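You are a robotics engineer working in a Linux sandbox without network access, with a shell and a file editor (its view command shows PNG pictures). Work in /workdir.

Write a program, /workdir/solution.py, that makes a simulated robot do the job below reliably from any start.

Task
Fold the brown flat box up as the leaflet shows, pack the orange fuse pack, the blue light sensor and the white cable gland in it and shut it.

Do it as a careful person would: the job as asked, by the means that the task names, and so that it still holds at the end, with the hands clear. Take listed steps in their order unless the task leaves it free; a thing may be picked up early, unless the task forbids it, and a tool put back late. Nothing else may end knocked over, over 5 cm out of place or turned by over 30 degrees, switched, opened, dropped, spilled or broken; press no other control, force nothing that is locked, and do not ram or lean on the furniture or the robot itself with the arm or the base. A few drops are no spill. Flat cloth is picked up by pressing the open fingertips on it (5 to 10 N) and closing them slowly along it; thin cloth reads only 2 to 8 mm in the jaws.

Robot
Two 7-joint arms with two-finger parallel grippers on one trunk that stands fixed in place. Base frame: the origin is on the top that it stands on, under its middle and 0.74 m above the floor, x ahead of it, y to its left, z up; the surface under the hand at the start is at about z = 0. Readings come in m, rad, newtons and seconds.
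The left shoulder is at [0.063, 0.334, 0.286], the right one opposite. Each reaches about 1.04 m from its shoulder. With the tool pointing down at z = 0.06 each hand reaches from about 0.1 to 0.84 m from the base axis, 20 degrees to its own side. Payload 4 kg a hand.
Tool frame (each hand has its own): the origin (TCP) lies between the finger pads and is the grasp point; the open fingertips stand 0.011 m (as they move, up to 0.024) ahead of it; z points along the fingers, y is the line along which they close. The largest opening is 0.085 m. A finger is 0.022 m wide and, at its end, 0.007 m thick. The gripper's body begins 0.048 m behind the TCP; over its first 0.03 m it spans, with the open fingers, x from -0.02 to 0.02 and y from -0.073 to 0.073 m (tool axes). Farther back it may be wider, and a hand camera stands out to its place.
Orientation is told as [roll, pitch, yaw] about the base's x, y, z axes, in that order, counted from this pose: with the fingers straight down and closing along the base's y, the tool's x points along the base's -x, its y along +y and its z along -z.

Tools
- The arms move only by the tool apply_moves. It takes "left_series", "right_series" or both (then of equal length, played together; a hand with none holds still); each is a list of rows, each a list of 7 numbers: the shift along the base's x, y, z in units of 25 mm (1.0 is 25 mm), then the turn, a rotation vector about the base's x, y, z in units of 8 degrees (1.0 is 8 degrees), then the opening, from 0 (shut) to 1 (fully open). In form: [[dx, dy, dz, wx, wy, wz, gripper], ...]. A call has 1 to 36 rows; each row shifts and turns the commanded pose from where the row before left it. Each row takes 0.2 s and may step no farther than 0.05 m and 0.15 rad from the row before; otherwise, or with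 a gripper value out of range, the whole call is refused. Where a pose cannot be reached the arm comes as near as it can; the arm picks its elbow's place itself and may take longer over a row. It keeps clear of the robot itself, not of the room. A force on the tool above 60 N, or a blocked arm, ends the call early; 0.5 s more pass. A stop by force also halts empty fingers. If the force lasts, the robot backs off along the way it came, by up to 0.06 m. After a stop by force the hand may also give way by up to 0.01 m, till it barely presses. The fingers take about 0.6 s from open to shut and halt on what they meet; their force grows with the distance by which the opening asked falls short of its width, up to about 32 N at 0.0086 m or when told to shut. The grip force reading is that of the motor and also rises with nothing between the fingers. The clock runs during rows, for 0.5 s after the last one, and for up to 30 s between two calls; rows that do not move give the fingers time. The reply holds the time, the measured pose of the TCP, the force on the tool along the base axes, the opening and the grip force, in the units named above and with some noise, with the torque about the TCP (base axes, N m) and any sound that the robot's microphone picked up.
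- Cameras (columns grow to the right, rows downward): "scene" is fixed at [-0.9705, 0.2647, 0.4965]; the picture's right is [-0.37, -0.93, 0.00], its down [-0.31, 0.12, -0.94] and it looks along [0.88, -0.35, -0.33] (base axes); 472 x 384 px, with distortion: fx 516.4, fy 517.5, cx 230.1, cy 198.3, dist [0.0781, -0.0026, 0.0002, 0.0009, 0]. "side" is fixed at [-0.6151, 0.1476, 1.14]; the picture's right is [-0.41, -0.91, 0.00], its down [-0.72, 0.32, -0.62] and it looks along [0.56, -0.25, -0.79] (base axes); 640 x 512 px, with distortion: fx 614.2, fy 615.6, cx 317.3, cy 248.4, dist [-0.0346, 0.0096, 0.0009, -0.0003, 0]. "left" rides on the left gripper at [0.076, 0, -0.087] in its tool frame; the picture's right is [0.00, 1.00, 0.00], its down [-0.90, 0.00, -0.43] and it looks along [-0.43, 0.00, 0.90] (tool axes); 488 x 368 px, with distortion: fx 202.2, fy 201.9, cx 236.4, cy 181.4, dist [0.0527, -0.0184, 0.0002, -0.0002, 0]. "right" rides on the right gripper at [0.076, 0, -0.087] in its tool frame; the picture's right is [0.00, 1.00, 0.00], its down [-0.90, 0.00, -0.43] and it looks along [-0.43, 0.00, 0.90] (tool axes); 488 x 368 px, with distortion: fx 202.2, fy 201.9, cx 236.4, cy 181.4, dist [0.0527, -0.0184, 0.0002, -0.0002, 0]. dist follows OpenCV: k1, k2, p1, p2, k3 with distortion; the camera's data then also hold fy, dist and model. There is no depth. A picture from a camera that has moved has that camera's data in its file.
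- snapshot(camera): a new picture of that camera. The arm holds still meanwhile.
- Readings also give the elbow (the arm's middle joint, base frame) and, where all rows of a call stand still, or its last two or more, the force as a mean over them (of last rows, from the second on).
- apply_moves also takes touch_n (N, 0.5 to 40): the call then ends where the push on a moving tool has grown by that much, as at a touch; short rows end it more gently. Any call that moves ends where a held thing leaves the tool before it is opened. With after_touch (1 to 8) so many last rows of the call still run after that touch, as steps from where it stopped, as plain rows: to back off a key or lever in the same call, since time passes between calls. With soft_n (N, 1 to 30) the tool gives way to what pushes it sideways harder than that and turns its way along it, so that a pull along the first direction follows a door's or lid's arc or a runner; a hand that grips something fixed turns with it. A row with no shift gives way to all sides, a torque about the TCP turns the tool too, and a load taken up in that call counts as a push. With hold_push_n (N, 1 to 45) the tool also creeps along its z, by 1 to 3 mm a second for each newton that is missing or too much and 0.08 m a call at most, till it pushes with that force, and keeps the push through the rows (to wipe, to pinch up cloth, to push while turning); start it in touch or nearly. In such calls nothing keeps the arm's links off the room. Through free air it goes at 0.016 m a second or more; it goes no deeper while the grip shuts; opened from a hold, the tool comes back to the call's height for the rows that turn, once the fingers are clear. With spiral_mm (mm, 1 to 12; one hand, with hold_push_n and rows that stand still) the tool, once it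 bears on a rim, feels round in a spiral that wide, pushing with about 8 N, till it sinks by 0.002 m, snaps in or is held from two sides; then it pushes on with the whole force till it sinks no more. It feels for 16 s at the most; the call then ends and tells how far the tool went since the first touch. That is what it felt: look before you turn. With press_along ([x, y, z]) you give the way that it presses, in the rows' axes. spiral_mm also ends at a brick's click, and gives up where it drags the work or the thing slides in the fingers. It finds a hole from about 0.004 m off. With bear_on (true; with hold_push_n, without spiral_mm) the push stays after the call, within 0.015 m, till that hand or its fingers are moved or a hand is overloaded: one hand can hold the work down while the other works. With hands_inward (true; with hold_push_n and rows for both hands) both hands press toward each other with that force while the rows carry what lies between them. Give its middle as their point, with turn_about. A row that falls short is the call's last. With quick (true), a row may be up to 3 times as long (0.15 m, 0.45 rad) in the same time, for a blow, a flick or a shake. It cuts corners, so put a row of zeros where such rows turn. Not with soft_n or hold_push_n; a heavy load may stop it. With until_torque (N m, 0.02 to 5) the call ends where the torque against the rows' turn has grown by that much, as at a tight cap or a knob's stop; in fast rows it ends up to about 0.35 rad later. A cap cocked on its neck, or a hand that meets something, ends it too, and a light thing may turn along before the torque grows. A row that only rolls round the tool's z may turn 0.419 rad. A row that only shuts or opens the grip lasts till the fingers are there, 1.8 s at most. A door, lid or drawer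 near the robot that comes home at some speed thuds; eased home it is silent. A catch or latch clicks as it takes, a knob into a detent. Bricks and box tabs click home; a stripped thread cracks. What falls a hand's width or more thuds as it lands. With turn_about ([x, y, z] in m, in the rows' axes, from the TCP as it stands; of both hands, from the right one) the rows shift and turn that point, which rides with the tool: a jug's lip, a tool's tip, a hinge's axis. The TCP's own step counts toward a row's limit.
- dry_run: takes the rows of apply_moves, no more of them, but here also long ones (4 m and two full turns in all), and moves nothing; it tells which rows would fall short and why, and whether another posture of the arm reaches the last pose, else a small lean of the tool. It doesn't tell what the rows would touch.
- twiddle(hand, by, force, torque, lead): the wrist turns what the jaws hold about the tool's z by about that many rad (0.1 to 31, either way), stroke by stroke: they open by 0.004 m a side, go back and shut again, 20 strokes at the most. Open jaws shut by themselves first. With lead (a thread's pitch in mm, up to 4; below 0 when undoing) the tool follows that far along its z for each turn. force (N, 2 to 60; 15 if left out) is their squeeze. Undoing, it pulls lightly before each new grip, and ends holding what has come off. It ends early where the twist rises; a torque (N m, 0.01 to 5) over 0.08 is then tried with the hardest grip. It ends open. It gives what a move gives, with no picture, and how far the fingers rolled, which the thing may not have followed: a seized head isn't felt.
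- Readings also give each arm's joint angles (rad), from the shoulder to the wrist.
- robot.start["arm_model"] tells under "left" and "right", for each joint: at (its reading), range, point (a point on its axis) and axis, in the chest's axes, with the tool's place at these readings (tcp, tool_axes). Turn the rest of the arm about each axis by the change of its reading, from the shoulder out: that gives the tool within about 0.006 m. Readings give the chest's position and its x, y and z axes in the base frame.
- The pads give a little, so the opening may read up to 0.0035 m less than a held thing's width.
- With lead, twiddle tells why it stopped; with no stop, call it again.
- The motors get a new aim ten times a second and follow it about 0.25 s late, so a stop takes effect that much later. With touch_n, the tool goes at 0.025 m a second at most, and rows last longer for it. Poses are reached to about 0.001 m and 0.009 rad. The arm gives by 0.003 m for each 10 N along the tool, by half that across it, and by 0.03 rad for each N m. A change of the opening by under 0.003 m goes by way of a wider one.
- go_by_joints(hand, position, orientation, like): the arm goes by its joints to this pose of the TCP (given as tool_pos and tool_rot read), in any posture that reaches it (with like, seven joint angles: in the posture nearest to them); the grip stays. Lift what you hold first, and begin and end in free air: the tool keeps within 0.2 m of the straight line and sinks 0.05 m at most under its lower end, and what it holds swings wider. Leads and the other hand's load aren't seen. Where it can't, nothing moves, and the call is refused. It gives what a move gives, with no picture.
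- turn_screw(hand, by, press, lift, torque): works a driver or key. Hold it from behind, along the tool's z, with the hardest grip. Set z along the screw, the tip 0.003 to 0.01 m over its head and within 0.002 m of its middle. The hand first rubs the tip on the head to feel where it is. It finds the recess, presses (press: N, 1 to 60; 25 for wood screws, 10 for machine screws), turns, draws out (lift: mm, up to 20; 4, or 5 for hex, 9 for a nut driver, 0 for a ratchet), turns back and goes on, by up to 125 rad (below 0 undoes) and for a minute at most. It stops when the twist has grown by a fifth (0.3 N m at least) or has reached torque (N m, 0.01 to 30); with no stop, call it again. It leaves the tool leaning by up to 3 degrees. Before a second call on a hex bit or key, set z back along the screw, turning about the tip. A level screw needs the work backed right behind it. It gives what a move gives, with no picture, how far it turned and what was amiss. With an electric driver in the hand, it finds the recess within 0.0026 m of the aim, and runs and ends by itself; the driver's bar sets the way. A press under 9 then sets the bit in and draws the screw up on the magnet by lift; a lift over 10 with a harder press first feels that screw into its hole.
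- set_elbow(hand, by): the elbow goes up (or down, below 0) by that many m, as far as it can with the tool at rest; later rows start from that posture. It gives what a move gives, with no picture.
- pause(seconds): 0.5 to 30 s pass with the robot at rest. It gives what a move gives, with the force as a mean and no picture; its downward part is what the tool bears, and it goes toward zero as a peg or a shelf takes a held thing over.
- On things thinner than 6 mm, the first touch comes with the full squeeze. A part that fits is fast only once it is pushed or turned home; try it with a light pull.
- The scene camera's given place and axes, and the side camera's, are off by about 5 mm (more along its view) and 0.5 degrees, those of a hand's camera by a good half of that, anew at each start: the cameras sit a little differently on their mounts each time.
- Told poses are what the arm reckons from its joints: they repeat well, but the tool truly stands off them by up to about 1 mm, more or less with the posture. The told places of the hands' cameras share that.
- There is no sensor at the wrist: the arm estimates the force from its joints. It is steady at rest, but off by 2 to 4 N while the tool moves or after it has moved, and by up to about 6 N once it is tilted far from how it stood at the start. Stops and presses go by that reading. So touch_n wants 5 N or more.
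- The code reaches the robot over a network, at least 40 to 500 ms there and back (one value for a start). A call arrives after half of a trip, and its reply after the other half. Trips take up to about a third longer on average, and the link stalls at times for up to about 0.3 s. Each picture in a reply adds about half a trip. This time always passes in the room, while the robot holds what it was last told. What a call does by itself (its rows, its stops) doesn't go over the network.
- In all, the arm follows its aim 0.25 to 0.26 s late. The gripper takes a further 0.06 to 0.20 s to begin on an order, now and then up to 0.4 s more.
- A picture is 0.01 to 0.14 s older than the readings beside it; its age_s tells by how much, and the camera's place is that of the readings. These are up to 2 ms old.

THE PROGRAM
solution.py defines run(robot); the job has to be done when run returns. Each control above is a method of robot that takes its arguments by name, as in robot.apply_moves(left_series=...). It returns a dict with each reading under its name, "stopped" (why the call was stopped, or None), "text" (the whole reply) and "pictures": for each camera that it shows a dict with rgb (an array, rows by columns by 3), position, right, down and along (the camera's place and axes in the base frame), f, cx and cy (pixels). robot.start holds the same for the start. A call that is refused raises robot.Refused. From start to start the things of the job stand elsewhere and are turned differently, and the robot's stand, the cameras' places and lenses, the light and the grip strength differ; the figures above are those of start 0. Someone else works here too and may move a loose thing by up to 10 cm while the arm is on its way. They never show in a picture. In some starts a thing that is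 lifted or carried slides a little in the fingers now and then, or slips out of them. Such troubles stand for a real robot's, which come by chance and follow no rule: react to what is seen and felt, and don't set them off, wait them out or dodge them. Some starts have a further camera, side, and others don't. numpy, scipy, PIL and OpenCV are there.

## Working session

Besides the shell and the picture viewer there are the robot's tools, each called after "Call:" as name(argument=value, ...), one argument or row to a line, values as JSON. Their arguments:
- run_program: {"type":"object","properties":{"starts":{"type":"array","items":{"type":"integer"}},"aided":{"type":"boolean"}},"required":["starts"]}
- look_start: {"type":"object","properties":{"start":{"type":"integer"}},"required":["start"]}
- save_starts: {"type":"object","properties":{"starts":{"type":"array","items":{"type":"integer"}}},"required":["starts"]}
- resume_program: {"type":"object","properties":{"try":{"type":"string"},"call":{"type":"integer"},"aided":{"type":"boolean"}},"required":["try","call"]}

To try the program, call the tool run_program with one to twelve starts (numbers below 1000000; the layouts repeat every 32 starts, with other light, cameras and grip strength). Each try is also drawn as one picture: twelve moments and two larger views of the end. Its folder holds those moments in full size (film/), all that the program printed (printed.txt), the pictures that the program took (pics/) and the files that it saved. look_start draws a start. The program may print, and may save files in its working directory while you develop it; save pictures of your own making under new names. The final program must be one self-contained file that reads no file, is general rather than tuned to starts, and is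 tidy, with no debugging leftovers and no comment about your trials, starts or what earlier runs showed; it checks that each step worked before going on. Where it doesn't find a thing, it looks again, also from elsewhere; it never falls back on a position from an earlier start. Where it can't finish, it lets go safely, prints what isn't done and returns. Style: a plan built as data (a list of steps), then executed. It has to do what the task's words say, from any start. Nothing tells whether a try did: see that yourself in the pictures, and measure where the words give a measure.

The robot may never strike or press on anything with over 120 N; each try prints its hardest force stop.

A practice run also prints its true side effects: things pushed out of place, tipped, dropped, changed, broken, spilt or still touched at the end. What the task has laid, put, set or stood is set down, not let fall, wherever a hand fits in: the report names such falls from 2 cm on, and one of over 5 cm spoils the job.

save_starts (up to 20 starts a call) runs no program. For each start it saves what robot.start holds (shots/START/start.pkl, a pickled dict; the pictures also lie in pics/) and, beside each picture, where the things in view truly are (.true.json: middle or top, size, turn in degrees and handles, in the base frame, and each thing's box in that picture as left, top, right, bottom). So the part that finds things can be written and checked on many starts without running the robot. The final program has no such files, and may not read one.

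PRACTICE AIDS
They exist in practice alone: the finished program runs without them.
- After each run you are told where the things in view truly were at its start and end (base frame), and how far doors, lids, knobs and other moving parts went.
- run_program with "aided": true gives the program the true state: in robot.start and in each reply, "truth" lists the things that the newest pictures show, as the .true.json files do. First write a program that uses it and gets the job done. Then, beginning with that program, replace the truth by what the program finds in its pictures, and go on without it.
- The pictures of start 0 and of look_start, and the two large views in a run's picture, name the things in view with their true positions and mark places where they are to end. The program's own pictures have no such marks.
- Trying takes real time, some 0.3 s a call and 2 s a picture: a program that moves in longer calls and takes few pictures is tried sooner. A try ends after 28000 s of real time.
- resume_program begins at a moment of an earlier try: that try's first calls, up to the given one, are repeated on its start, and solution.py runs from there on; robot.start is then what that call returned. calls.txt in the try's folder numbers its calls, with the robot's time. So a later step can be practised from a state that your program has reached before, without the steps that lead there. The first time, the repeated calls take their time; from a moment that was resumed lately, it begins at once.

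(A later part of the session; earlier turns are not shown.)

```bash
cd /workdir && cmp solution.py main_073.py && echo same; ls; wc -l main.py src/*.py; diff main.py main_073.py
```

```text
same
__pycache__
build
crop.py
d104.py
d104b.py
d182.py
d41.py
d69.py
dasym.py
dev.py
devjob.py
dforce.py
dw.py
dwing.py
eh.py
el.py
ep.py
ev.py
f13.txt
f5.txt
f8.txt
f_a.txt
f_b.txt
fake.py
fake1.txt
fall.txt
kin.py
l2.py
l3.py
lastlog
lay.py
lset.pkl
lset.py
main.py
main_057.py
main_063.py
main_066.py
main_069.py
main_071.py
main_072.py
main_073.py
mech.py
mkrooms.py
pics
probe.py
q1.py
q2.py
q3.py
q4.py
q5.py
q6.py
q7.py
q8.py
res182.py
res182b.py
rooms.pkl
runs
seg
sheet
shots
solution.py
src
stages.py
start0
t1.py
t10.py
t11.py
t12.py
t2.py
t3.py
t4.py
t5.py
t6.py
t7.py
t8.py
t9.py
tab.py
tmp.png
tv.py
unused.py
vis.py
vw.py
w1.txt
w2.txt
  2320 main.py
   247 src/1_geometry.py
   133 src/2_arms.py
   404 src/3_vision.py
   270 src/4_planner.py
   177 src/5_robot.py
   448 src/6_job.py
   558 src/7_steps.py
    83 src/8_plan.py
  4640 total
1590,1599d1589
<     def footing(self, places, folds):
<         """1 where the creases to be folded lie on the bench, less where the card could give way over its edge."""
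<         creases = np.array([ORIGIN] + [PANELS[name].corners[:2].mean(0) for name in folds])
<         return 1 / (1 + np.maximum(15 - self.room.inside(to_world(places, creases)).min(-1), 0) / 20)
< 
<     def ease_at(self, place, roles, folds):
<         """How well a step can be done with the box at a place: 0 where not at all, 1 at best."""
<         choice = self.berth(place[None], {**self.angles, **folds})[0] > -8 and self.choose(roles, place)
<         return choice.ease * self.footing(place, folds) if choice else 0
< 
1632c1622
<             worth[alive] += 0.7 ** k * (0.8 + rough) * self.footing(places[alive], folds)
---
>             worth[alive] += 0.7 ** k * (0.8 + rough)
1642,1644c1632,1634
<             there = self.ease_at(place, *demands[0])
<             if there > ease and self.choose([sliding(self, start, place)], start):
<                 best, ease = place, there
---
>             there = self.choose(demands[0][0], place)
>             if there and there.ease > ease and self.choose([sliding(self, start, place)], start):
>                 best, ease = place, there.ease
1668a1659
>         roles, folds = demands[0]
1671c1662
<         here = self.ease_at(self.place, *demands[0])
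---
>         here = self.berth(self.place[None], {**self.angles, **folds})[0] > -8 and self.choose(roles, self.place)
1673c1664
<         if stay and here > 0.3:
---
>         if stay and here.ease > 0.3:
1675c1666
<         goal = self.best_station(self.place, demands, here + 0.1 if stay else 0)
---
>         goal = self.best_station(self.place, demands, here.ease + 0.1 if stay else 0)
1958,1959d1948
<         if max(norm(finger.force()) for finger in fingers) < 8:
<             raise Trouble("the fingers have slipped off the card's edge")
```

```bash
cd /workdir && cat src/7_steps.py src/8_plan.py
```

```text
# ---------------------------------------------------------------- ways of holding the hand

HOVER = 115
GRIP_HEIGHT = 4.5
FOLLOWS = 0.55
SWAYS = (0, -12, 12, -25, 25)


def standing(*states):
    """Points of the card that is off the bench in any of these states."""
    points = np.vstack([card_points(angles) for angles in states])
    return points[points[:, 2] > 8]


def planar(root, out, camera, sway):
    """Poses in the upright plane along a level direction: how far out, how high, the outward tilt, the opening.

    With the camera in that plane, the point meant is on the fingertips' inward edge; else it is their middle.
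    """
    upright, edge = turn(out, sway) @ facing(camera), -11 * (camera @ out) * X
    rise = abs(sin(sway)) * (7 if edge.any() else 11)

    def pose(r, z, tilt=0, opening=0):
        return tip_at(root + out * r + Z * (z + rise), lean(out, tilt) @ upright, opening, edge)

    return pose


def in_plane(root, out, cameras, sways=SWAYS, offsets=(0,)):
    return [Style(planar(root + offset * np.cross(Z, out), out, camera, sway), abs(sway) / 150 + abs(offset) / 300)
            for camera in cameras for sway in sways for offset in offsets]


def span(inner, outer):
    """Plane coordinates that put the two open fingertips at two points of the plane."""
    (r0, z0), (r1, z1) = inner, outer
    return (r0 + r1) / 2, (z0 + z1) / 2, np.degrees(np.arctan2(z0 - z1, r1 - r0)), np.hypot(r1 - r0, z1 - z0)


def outer_tip(r, z, tilt, opening):
    """Plane coordinates that put the outer one of the open fingertips at a point."""
    return r - opening / 2 * cos(tilt), z + opening / 2 * sin(tilt), tilt, opening


def pressing(spot, spread, tilts):
    """Styles that set the shut fingertips on the card near a spot, the hand leaning any way."""
    def style(azimuth, tilt, roll):
        away = spin(azimuth) @ X
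        axes = lean(away, tilt) @ facing(spin(azimuth + roll) @ X)
        point = spot + spread * away + Z * (CARD + np.abs(axes[2, :2]) @ (11, 7))
        return Style(lambda z, shift=ORIGIN: tip_at(point + Z * z + shift, axes), tilt / 250 + 0.03 * bool(roll))

    return [style(*option) for option in grid(np.arange(0, 360, 30), tilts, (0, 90, 180, 270))
            if option[1] or not option[2]]


@cache
def holding(y, spread_x, spread_y, *states):
    """The role of holding the box down near a point of its middle line."""
    return Role(pressing(y * Y, np.array([spread_x, spread_y, 0]), (15, 27, 38)), [(HOVER,), (50,), (0,)],
                standing(*[dict(state) for state in states]), touching=0, margin=4)


def hold_down(holder, newtons):
    holder.arms.holder = holder.hand
    holder.go((70,), speed=20)
    holder.feel((14,))
    holder.tare()
    holder.go((-2,), speed=5)
    holder.press(newtons)


def let_go(holder):
    holder.go((4,), speed=8)
    holder.go(holder.hover, speed=25)


# ---------------------------------------------------------------- moving the things

def lifting(part, ends, card):
    """The role of taking a part from one place to another; a height of None is just clear of the card."""
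    width = part.size[1]

    def style(side, tilt, half_turn, bow):
        axes = lean(X, tilt) @ facing(side * X)
        twist = wrap(ends[1][2] - ends[0][2] + half_turn)

        def place(share):
            across = unit(np.cross(Z, ends[1] - ends[0]))
            return (between(ends[0], ends[1] + Z * (half_turn - twist), share) + share * twist * Z
                    + bow * sin(180 * share) * across)

        def pose(share, z, opening):
            if z is None:
                near = [place(s)[:2] for s in np.clip(share + np.linspace(-1, 1, 7) / 6, 0, 1)]
                z = 18 + card[cdist(card[:, :2], near).min(1) < 62, 2].max(initial=16)
            return tip_at(Z * (z + 11 * abs(sin(tilt))), axes, width)._replace(opening=opening).at(place(share))

        return Style(pose, abs(tilt) / 100 + abs(bow) / 800 + abs(twist) / 1200)

    keys = [(0, HOVER, width + 44), (0, GRIP_HEIGHT, width + 24), *[(share, None, 0) for share in np.linspace(0, 1, 7)],
            (1, GRIP_HEIGHT + CARD, width + 14), (1, HOVER, width + 14)]
    options = grid((1, -1), (0, -15, 15, -30, 30), (0, 180), (0, -130, 130))
    return Role([style(*option) for option in options], keys, card[card[:, 2] > 8], touching=0, margin=2)


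def holds(hand):
    return hand.opening() > 10


def hold_fast(hand, path, speed):
    """Moves a hand that has to have something in its fingers before and after."""
    if holds(hand):
        hand.go(*path, speed=speed)
    if not holds(hand):
        raise Trouble("the fingers are empty")


def set_down(hand, share, level):
    """Sets what a lifting hand holds down on a level at one end of its way, and draws the hand clear."""
    low = GRIP_HEIGHT + level + 0.5
    hold_fast(hand, [(share, None, 0), (share, low + 14, 0)], 10)
    hold_fast(hand, [(share, low, 0)], 4)
    hand.arms.carrying, opening = False, hand.opening() + 14
    hand.go((share, low, opening))
    hand.go((share, 30, opening), speed=8)
    hand.go((share, HOVER, opening), speed=20)


def rake(job, name):
    """Pushes a part that no hand can lift to where one can, with the shut fingertips."""
    place, card, options = job.parts[name], job.card(), []
    others = joined([dots(card[::3])] + [ball for other, ball in job.loose().items() if other != name])
    for way in spin(np.arange(0, 360, 30)) @ X:
        track, goal = place * [1, 1, 0] + np.outer(np.linspace(-55, 85, 6), way), place + 85 * way
        if dots(track, 35).gap(others) > 0 and job.room.inside(goal) > 50 and (lift := job.plan_lift(name, [goal] * 2)):
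            keys = [(HOVER,), (2,), (2, 110 * way), (HOVER, 110 * way)]
            with suppress(Trouble):
                if push := job.choose([Role(pressing(track[0], 0, (0, 25, 45)), keys, card[card[:, 2] > 8])], ORIGIN):
                    options.append((push.worth + lift.worth, push, goal))
    if not options:
        raise Trouble(f"the {name} is out of reach")
    _, push, goal = max(options, key=lambda option: option[0])
    if job.bring(push):
        finger = Worker(job.arms, push.trials[0], ORIGIN)
        _, start, end, away = push.trials[0].role.keys
        finger.go((60,), speed=20)
        finger.feel(start)
        finger.go(end, speed=8)
        finger.go(away, speed=20)
        job.parts[name] = goal
        job.find_again(name)


def handles(job):
    """The walls that stand to be gripped, each with its outward direction and its distance from the middle."""
    walls = {"left side": (-X, 96.5), "right side": (X, 96.5), "front wall": (-Y, 78)}
    return {name: wall for name, wall in walls.items() if job.angles.get(name, 0) > 70}


def stroking(shift):
    """The role of drawing the flat blank along with a fingertip, best on a line through its middle."""
    way, full = unit(shift), min(170, norm(shift) / FOLLOWS)

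    def stroked(style, stroke, cost):
        return Style(lambda z, share=0: style.pose(z, share * stroke), style.cost + cost)

    styles = [stroked(style, length * way, abs(np.cross(spot - 70 * Y, way)[2]) / 400 + (full - length) / 300)
              for spot in grid((-70, 0, 70), (-120, 0, 205), [0]) for length in {full, min(full, 90)}
              for style in pressing(spot - way * length / 4, 0, (0, 20, 35))]
    return Role(styles, [(HOVER,), (0,), (0, 0.5), (0, 1), (HOVER, 1)])


def sliding(job, start, target):
    """The role that slides the box to a place: by a wall that stands, or with a fingertip on the flat blank."""
    goal = np.r_[to_local(start, target * [1, 1, 0])[:2], wrap(target[2] - start[2])]
    if not handles(job):
        return stroking(goal * [1, 1, 0])

    def carried(style, slant):
        def pose(z, opening, share):
            grip = style.pose(z * sin(slant), z * cos(slant), slant)
            return grip._replace(opening=opening).at(between(ORIGIN, goal, share))

        return Style(pose, style.cost)

    styles = [carried(style, 90 - job.angles[name]) for name, (out, r) in handles(job).items()
              for style in in_plane(out * r, out, (np.cross(Z, out), np.cross(out, Z)))]
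    return Role(styles, [(HOVER, 36, 0), (22, 36, 0), (22, 0, 1 / 3), (22, 0, 2 / 3), (22, 30, 1), (HOVER, 30, 1)])


def drag_blank(job, target):
    """The flat blank follows a pressed fingertip only part of the way, so it takes several strokes."""
    for _ in range(10):
        if norm((target - job.place)[:2]) < 15:
            return
        way = between(job.place, np.r_[target[:2], job.place[2]], np.linspace(0, 1, 6)[:, None])
        finger, = job.begin([sliding(job, way[0], way[-1])], way)
        start, end = finger.poses([(0, 0), (0, 1)])
        hold_down(finger, 10)
        job.arms.move({finger.hand: [job.arms.aim[finger.hand].shifted(end.point - start.point)]}, 9)
        finger.go((20, 1), (HOVER, 1), speed=20)
        job.place = job.place + FOLLOWS * (end.point - start.point)
        if not job.glance([finger.hand]):
            job.find_box()


def carry_box(job, target):
    start = job.place
    hand, = job.begin([sliding(job, start, target)], between(start, target, np.linspace(0, 1, 7)[:, None]))
    hand.go((70, 36, 0), speed=20)
    hand.feel((22, 36, 0))
    hand.go((22, 0, 0))
    hand.go(*[(22, 0, share) for share in np.linspace(0, 1, 9)[1:]], speed=14)
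    hand.go((22, 30, 1))
    hand.go((HOVER, 30, 1), speed=15)
    job.place = job.place + target - start
    if not job.glance([hand.hand]):
        job.find_box()


# ---------------------------------------------------------------- folding

SIDES_UP = {"left side": 87, "right side": 87}
EARS_IN = {**SIDES_UP, **{f"{side} {end} ear": 84 for side in SIDES for end in ENDS}}
TRAY = {name: 90 for name in [*EARS_IN, "front wall", "wall top", "inner wall"]}
WINGS_UP = {**TRAY, "left wing": 96, "right wing": 96}
LID_READY = {**WINGS_UP, "flap": 60, "back wall": 37}


def frozen(angles):
    return tuple(angles.items())


def bear_on_edges(fingers, edges, newtons):
    """Sets fingertips on the bench outside edges of the card and pushes in with a force; gives how deep each aims.

    Each finger's frame is moved to where it feels its edge.
    """
    start = max(edges) + 8
    together(fingers, [[(start, 70)]] * len(fingers), 20)
    together(fingers, [[(start, 6)]] * len(fingers), **FEELING)
    for finger in fingers:
        finger.tare()
    outward = [finger.way((0, 0), (1, 0)) for finger in fingers]
    depths = np.full(len(fingers), 0.45 * newtons)
    together(fingers, [[(start, -2), (r, -2)] for r in edges - depths], 5)
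    for _ in range(4):
        force = np.mean([finger.force() @ out for finger, out in zip(fingers, outward)])
        if force > 0.9 * newtons or depths.max() >= MOST_GIVE:
            break
        gives = np.array([max(3, finger.give() @ out) for finger, out in zip(fingers, outward)])
        depths = np.minimum(depths + gives * (newtons / max(force, 0.4 * newtons) - 1), MOST_GIVE)
        together(fingers, [[(r, -2)] for r in edges - depths], 4)
    offsets = np.clip([finger.give() @ out for finger, out in zip(fingers, outward)] - depths, -10, 10)
    for finger, offset, out in zip(fingers, offsets, outward):
        finger.place = finger.place + offset * out
    return depths + offsets


def on_arc(width, depth, angle, newtons):
    """Where a fingertip aims that lifts a panel's edge to an angle and keeps pushing along the panel."""
    slant = max(0, angle - 10)
    return width * cos(angle) - depth * cos(slant), width * sin(angle) - 2 - 0.42 * newtons * sin(slant)


def prise_up(fingers, flat, width, newtons):
    """Starts flat panels folding by pushing on their edges and lifting, then gets the fingers under them.

    A finger whose panel is up already only braces the box at that panel's foot.
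    """
    if any(flat):
        depths = bear_on_edges(fingers, np.where(flat, width, CARD / 2), newtons)
        together(fingers, [[on_arc(width, depth, angle, newtons) if lies else (CARD / 2 - depth * (1 - angle / 40), -2)
                            for angle in range(5, 41, 5)] for lies, depth in zip(flat, depths)], 3)
        fingers[0].arms.pause(2)
        if max(norm(finger.force()) for finger in fingers) < 8:
            raise Trouble("the fingers have slipped off the card's edge")
        together(fingers, [[(width - 8, 27), (width + 9, 30)]] * len(fingers), 8)
    together(fingers, [[(width + 9, 30), (width + 9, 1), (width - 7, 1)]] * len(fingers), 8)


def crease(finger, width, angle, seconds, radius=32):
    """Pushes a started panel on to an angle, waits for the crease to set, and lets it back along an arc."""
    rising = [(width * cos(a) - 7, 1 + width * (sin(a) - sin(15)) - max(0, a - 45) / 5.5)
              for a in (25, 35, 45, 60, 75, 90)]
    beyond = [((19 + a / 10) * cos(a), CARD / 2 + (19 + a / 10) * sin(a)) for a in (*range(120, angle - 5, 21), angle)]
    back = [(radius * cos(a), CARD / 2 + radius * sin(a)) for a in (*range(angle - 24, 100, -22), 95)]
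    finger.go(*rising, *beyond, speed=6)
    finger.arms.pause(seconds)
    finger.go(*back, (14, radius), speed=10)


@cache
def edge_roles(hinge, y, width, state):
    keys = [(width + 8, HOVER), (width + 8, -2), (-3, 2), (-30, 15), (20, HOVER)]
    return tuple(Role(in_plane(np.array([sx * hinge, y, 0]), sx * X, (X, -X)), keys, standing(dict(state)))
                 for sx in SIDES.values())


def fold_pair(job, roles, panel, width, newtons, angle, radius):
    """Folds two opposite panels up; the hands push against each other, so the blank stays where it is."""
    fingers = job.begin(roles)
    angles = [job.angles.get(f"{side} {panel}", 0) for side in SIDES]
    prise_up(fingers, [not angle for angle in angles], width, newtons)
    (first, second), bracing = fingers, [(14, 2), (-3, 2)]
    if angles[1] > 35:
        second.go(*bracing, speed=10)
    crease(first, width, angle, 5, radius)
    first.go(*bracing, speed=10)
    crease(second, width, angle, 5, radius)
    together(fingers, [[(25, radius), (25, HOVER)]] * 2, 20)


@cache
def ear_roles(side, end, *states):
    """One hand holds the floor down; the other's fingertip circles the ear's hinge, then nudges the side upright."""
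    sx, sy = SIDES[side], ENDS[end]

    def circling(axes, radius, climb, cost):
        def pose(angle, z=0, off_side=None):
            if off_side is not None:
                return tip_at((sx * (98 + np.abs(axes[0, :2]) @ (11, 7) + off_side), sy * 64, z), axes)
            r, height = radius - 6 * climb * np.clip(angle / 90, 0, 1), 14 + 22 * climb * np.clip(angle / 55, 0, 1)
            return tip_at((sx * (97 - r * sin(angle)), sy * (78 + r * cos(angle)), max(z, height)), axes)

        return Style(pose, cost)

    styles = [circling(lean(sx * X, 6) @ lean(sy * Y, tilt) @ facing(camera), 42, 0, abs(tilt - 20) / 150)
              for tilt in (5, 14, 24, 34) for camera in (X, -X)]
    styles += [circling(lean(sx * X, 18) @ lean(-sy * Y, 27) @ facing(camera), 52, 1, 0.25) for camera in (Y, -Y)]
    others = [name for name in PANELS if name != f"{side} {end} ear"]
    card = np.vstack([card_points(dict(state), others) for state in states])
    return (holding(0, 35, 30, *states),
            Role(styles, [(-68, HOVER), (-68,), (40,), (130,), (0, 36, 0), (0, HOVER, 15)], card[card[:, 2] > 8]))


def fold_ear(job, roles):
    holder, finger = job.begin(roles)
    hold_down(holder, 16)
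    finger.go((-68, 70), speed=20)
    finger.feel((-68,))
    finger.go(*[(angle,) for angle in (-45, -20, 0, 25, 45, 70, 90, 105, 120, 130)], speed=8)
    job.arms.pause(5)
    finger.go((100,), (70,), (35, 36), (0, 36), (-50, 36), (0, 36, 18), speed=18)
    finger.go((0, 36, -4), (0, 36, -4), (0, 36, -4), speed=6)
    finger.go((0, 36, 15), (0, HOVER, 15), speed=20)
    let_go(holder)


LIFT = [(101 * cos(a) - 51, 101 * sin(a) - 6.5) for a in (12, 20, 30, 45, 60, 75, 90, 104)]
CURL = [(r - 132.6, z) for r, z in ((112, 88), (112, 70), (76, 71), (64, 64), (61, 54), (61, 46))]
FLATTEN = [(r - 132.6, z) for r, z in ((58, 64), (41, 64), (41, 46), (36, 38))]
RAISE = [outer_tip(81.6 + 44 * cos(a) + 1.5 * sin(a), 1.5 + 44 * sin(a) - 1.5 * cos(a), 35, OPEN)
         for a in (40, 55, 70, 80, 86)]
CATCH = outer_tip(85, 46, 45, OPEN)
ROLL = [outer_tip(*tip) for tip in ((82, 47, 45, 42), (81, 42, 35, 42), (81, 38, 22, 42), (81, 32, 14, 42),
                                    (81, 26, 8, 42), (81, 19, 0, 35), (86, 12, -8, 35))]
WRING = [outer_tip(*tip) for tip in ((87, 10, -10, 18), (84, 10, -10, 0), (83, 10, -5, 0), (80, 10, 2, 0))]
CURLING = [frozen({**EARS_IN, "front wall": 92, "wall top": angle}) for angle in (20, 45, 70, 95, 120)]


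@cache
def front_roles(across):
    """One hand holds the floor down while the other works on the front wall, its fingers across or along it."""
    if across:
        keys = [outer_tip(128, HOVER, 35, OPEN), outer_tip(128, 24, 35, OPEN), CATCH, ROLL[0], ROLL[2], ROLL[6],
                (78, HOVER, 0, 30)]
        worker = Role(in_plane(ORIGIN, -Y, (X, -X), (0, -10, 10, -20, 20)), keys)
    else:
        keys = [(64, HOVER), (64, -2), LIFT[3], LIFT[-1], FLATTEN[-1], (0, HOVER)]
        worker = Role(in_plane(-132.6 * Y, -Y, (Y, -Y)), keys, standing(EARS_IN))
    return holding(28, 25, 15, *CURLING), worker


def curl_front(job, roles):
    """Raises the front wall, then creases the wall top by pushing so near it that the inner wall stays straight."""
    holder, finger = job.begin(roles)
    hold_down(holder, 30)
    prise_up([finger], [not {"front wall", "wall top"} & set(job.angles)], 55.9, 19)
    finger.go(*LIFT, speed=5)
    job.arms.pause(2)
    finger.tare()
    finger.go(*CURL[:-1], speed=4)
    if norm(finger.force()) > 22:
        finger.go(*CURL[-3::-1], LIFT[-1], speed=10)
        raise Trouble("the wall top does not fold")
    finger.go(CURL[-1], speed=4)
    job.arms.pause(2)
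    finger.go(*FLATTEN, speed=5)
    job.arms.pause(5)
    finger.go(FLATTEN[1], (-50, 100), (0, HOVER), speed=10)
    let_go(holder)


def roll_in(hand):
    """Rolls the inner wall down; its tabs bind on the floor until a turn of the shut hand lifts them along."""
    for r, z, tilt, opening in ROLL:
        hand.go((r, z, tilt, opening))
        if norm(hand.force()) > 42 or hand.opening() > opening + 9:
            break
    else:
        for _ in range(4):
            for coordinates in WRING:
                hand.go(coordinates)
            if hand.opening() < 13:
                return
            hand.go(outer_tip(86, 10, -8, hand.opening() + 8))
    wider = (OPEN - opening) / 2
    hand.go((r + wider * cos(tilt), z - wider * sin(tilt), tilt, OPEN))
    raise Trouble("the inner wall jams")


def lock_front(job, roles):
    """The outer finger raises the front wall, the inner one rolls the inner wall down; a press sets the tabs."""
    holder, hand = job.begin(roles)
    hold_down(holder, 27)
    hand.feel(outer_tip(128, 24, 35, OPEN))
    hand.go(*RAISE, CATCH)
    hand.tare()
    roll_in(hand)
    hand.go((78, 12, 0, 0))
    outward = hand.way((0, 0), (1, 0))
    hand.place = hand.place + outward * (hand.give() @ outward)
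    hand.go((78, 12, 0, 7))
    hand.go((78, -4, 0, 7), speed=3)
    job.arms.pause(1)
    hand.go((78, 7, 0, 28))
    hand.go((78, 72, 0, 28), speed=15)
    hand.go((78, 72))
    hand.tare()
    hand.go((78, 50), speed=5)
    hand.press(32)
    job.arms.pause(1)
    hand.go((78, 60), (78, HOVER), speed=15)
    let_go(holder)
    if job.arms.clicks:
        job.angles.update({"wall top": 90, "inner wall": 90})


@cache
def flap_roles():
    keys = [(52, HOVER), (52, -2), (-16, 28), (30, HOVER)]
    return (holding(200, 15, 15, frozen(WINGS_UP)),
            Role(in_plane(285.2 * Y, Y, (Y, -Y), offsets=(0, -30, 30)), keys, standing(WINGS_UP)))


def fold_flap(job, roles):
    """The flap is left well short of square: its spring is what keeps the lid shut."""
    holder, finger = job.begin(roles)
    hold_down(holder, 32)
    prise_up([finger], ["flap" not in job.angles], 43.8, 19)
    crease(finger, 43.8, 122, 4)
    finger.go((30, HOVER), speed=20)
    let_go(holder)


@cache
def back_wall_roles():
    """A grip on the front wall that tips the tray over the back wall's crease, drawing it forward as it goes."""
    hinge = np.array([0, 81.6, CARD / 2])

    def tipping(style, draw):
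        def pose(z, opening, angle=0, lift=0):
            grip, R = style.pose(0, z), turn(X, -angle)
            shift = Z * lift - Y * draw * min(1, angle / 40)
            return Pose(hinge + R @ (grip.point - hinge) + shift, R @ grip.axes, opening)

        return Style(pose, style.cost)

    grips = in_plane(-78 * Y, -Y, (X, -X), SWAYS + (-35, 35))
    styles = [tipping(grip, draw) for grip in grips for draw in (0, 75, 150)]
    return Role(styles, [(HOVER, 28), (14, 28), (14, 0, 20), (14, 0, 40), (14, 0, 66), (14, 0, 92)]),


def fold_back_wall(job, roles):
    hand, = job.begin(roles)
    hand.go((70, 28), speed=20)
    hand.feel((14, 28))
    hand.go((14, 0))
    angles = (5, 10, 15, 20, 30, 40, 50, 60, 70, 80, 92)
    hand.go(*[(14, 0, angle, -2) for angle in angles], speed=18)
    job.arms.pause(5)
    hand.go(*[(14, 0, angle, 1) for angle in angles[-2::-1]], (14, 0), speed=22)
    hand.go((14, 28))
    hand.go((HOVER, 28), speed=15)


# ---------------------------------------------------------------- packing and shutting

def packing_roles(job, name):
    """What packing asks of the box's place: a hand that can pick the part up has to reach the part's slot."""
    slot = np.array(PARTS[name].slot, float)
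    role = lifting(PARTS[name], [slot, slot], card_points(LID_READY))
    pick = lifting(PARTS[name], [job.parts[name]] * 2, np.zeros((0, 3)))
    role.hands = [hand for hand in HANDS if job.room.rough_ease(pick, hand, ORIGIN[None]).max() > 0.1] or HANDS
    return role,


def pack(job, _, name):
    """Sets a part down in its slot, by way of a spot on the bench if need be, and looks whether it lies in the box.

    One that has slipped into the box where no hand can get at it is left there.
    """
    def slot():
        x, y, yaw = PARTS[name].slot
        return job.place + spin(job.place[2]) @ (x, y, yaw)

    direct, views = job.plan_lift(name, [job.parts[name], slot()]), []
    if direct or not job.in_box(name):
        if not direct:
            job.park(name, dots(()), [slot()])
        views.append(job.view(job.shift_part(name, slot, True)))
    if not job.note_parts(views, [name], 40):
        job.find_again(name)
    if job.in_box(name):
        job.packed.add(name)


def on_lid(angle, r):
    """In the back plane, the point r along the lid's outside when it stands so far open."""
    return 81.6 - r * cos(angle) + 1.5 * sin(angle), 52.5 + r * sin(angle) + 1.5 * cos(angle)


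SWING = [(81.6 + r * cos(a), r * sin(a) - 3, 25)
         for a, r in ((40, 192), (48, 190), (60, 185), (75, 180), (90, 175),
                      (100, 172), (108, 168), (116, 163), (124, 157), (132, 151))]


@cache
def shutting_roles():
    rear = [(290, 215, 25), (290, 100, 25), SWING[2], SWING[-1], span(on_lid(30, 62), (84, 38)),
            span(on_lid(-6, 62), (84, 28)), span(on_lid(40, 62), (110, 70))]
    front = [(125, HOVER, 30, OPEN), (84, 38, 30, OPEN), (125, 110, 40, OPEN), (58, 75, 40, OPEN)]
    return (Role(in_plane(ORIGIN, Y, (X, -X)), rear), Role(in_plane(ORIGIN, -Y, (-Y,), (0, -8, 8)), front))


def shut_lid(job, roles):
    """The rear hand swings the lid over and presses it home; the front one stops the box, then tucks the flap in."""
    rear, front = job.begin(roles)
    front.feel((100, 38, 30, OPEN))
    front.go((84, 38, 30, OPEN))
    rear.go((290, 100, 25), (255, 105, 25), *SWING, speed=12)
    near, far = np.array(on_lid(30, 62)), np.array(on_lid(30, 110))
    rear.go(span(far, far + (4, -3)), span(far, far + (57, -40)), span(near, near + (62, -42)), span(near, (84, 38)),
            speed=8)
    front.go((125, 50, 40, OPEN), (125, 110, 40, OPEN), speed=20)
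    rear.go(span(on_lid(22, 62), (84, 36)), speed=8)
    front.go(*[(r, z, 40, OPEN) for r, z in ((88, 100), (76, 90), (68, 80), (58, 75))], speed=8)
    together([rear, front], [[span(on_lid(angle, 62), (84, z)) for angle, z in ((16, 34), (10, 32), (4, 30))],
                             [(r, z, 40, OPEN) for r, z in ((59, 74), (66, 70), (72, 67))]], 4)
    front.go((100, 80, 40, OPEN), speed=8)
    rear.go(span(on_lid(-6, 62), (84, 28)), speed=6)
    job.arms.pause(3)
    rear.go(span(on_lid(3, 62), (88, 32)), span(on_lid(40, 62), (110, 70)), span((30, 170), (100, 140)), speed=10)
    front.go((140, HOVER + 20, 40, OPEN), speed=20)


# ---------------------------------------------------------------- the plan

ATTEMPTS = 8


class Step(NamedTuple):
    """What to do and the hands' roles in it; it either folds hinges to (least, usual, most) degrees or packs a part."""
    name: str
    roles: Callable
    act: Callable
    folds: dict = {}
    clicks: int = 0
    part: str = ""
    likely_done: bool = False

    def demand(self, job):
        return self.roles(job), {name: angles[1] for name, angles in self.folds.items()}

    def done(self, job):
        return self.part in job.packed if self.part else job.arms.clicks >= self.clicks and job.check(self.folds)


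PLAN = [
    Step("fold the sides up", lambda job: edge_roles(96.5, 0, 51.5, ()),
         partial(fold_pair, panel="side", width=51.5, newtons=27, angle=166, radius=31),
         {"left side": (74, 87, 115), "right side": (74, 87, 115)}),
    *[Step(f"turn the {side} {end} ear in",
           lambda job, key=(side, end): ear_roles(*key, frozen(SIDES_UP), frozen(EARS_IN)),
           fold_ear, {f"{side} {end} ear": (72, 86, 120)}) for end in ("back", "front") for side in SIDES],
    Step("crease the front wall", lambda job: front_roles(False), curl_front,
         {"front wall": (38, 52, 80), "wall top": (42, 76, 130)}),
    Step("roll the inner wall in and lock its tabs", lambda job: front_roles(True), lock_front,
         {"front wall": (76, 90, 110)}, clicks=2),
    *[Step(f"see that the {side} back ear is still in", lambda job, key=(side, "back"): ear_roles(*key, frozen(TRAY)),
           fold_ear, {f"{side} back ear": (74, 86, 120)}, likely_done=True) for side in SIDES],
    Step("fold the lid's wings", lambda job: edge_roles(92.2, 215, 43.8, frozen(TRAY)),
         partial(fold_pair, panel="wing", width=43.8, newtons=25, angle=168, radius=44),
         {"left wing": (82, 98, 135), "right wing": (82, 98, 135)}),
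    Step("fold the lid's flap", lambda job: flap_roles(), fold_flap, {"flap": (44, 60, 115)}),
    Step("fold the back wall up", lambda job: back_wall_roles(), fold_back_wall, {"back wall": (24, 37, 90)}),
    *[Step(f"pack the {name}", partial(packing_roles, name=name), partial(pack, name=name), part=name)
      for name in PARTS],
    Step("shut the lid", lambda job: shutting_roles(), shut_lid, {"back wall": (78, 89, 105), "lid": (85, 93, 110)}),
]


def carry_out(job, steps):
    """Does the first of the steps and checks it, in several attempts if need be; tells whether it worked."""
    step = steps[0]
    job.room.dead_ends, job.shunned = [], []
    for attempt in range(ATTEMPTS):
        try:
            if step.likely_done and not attempt and step.done(job):
                return True
            try:
                demands = [coming.demand(job) for coming in [step, *[s for s in steps[1:] if not s.likely_done][:5]]]
                job.settle(demands, move_anyway=attempt >= 2)
                step.act(job, demands[0][0])
            except Trouble as trouble:
                print(f"{step.name}: {trouble}")
                job.arms.withdraw()
            if step.done(job):
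                return True
            print(f"{step.name}: not yet as it should be")
        except Trouble as trouble:
            print(f"{step.name}, while checking: {trouble}")
            job.arms.withdraw()
    return False


def run(robot):
    job, steps = Job(robot), list(PLAN)
    try:
        job.survey()
        while steps and carry_out(job, steps):
            print("done:", steps.pop(0).name)
    except Trouble as trouble:
        print(trouble)
    job.arms.withdraw()
    if steps:
        print("not done:", "; ".join(step.name for step in steps))
```

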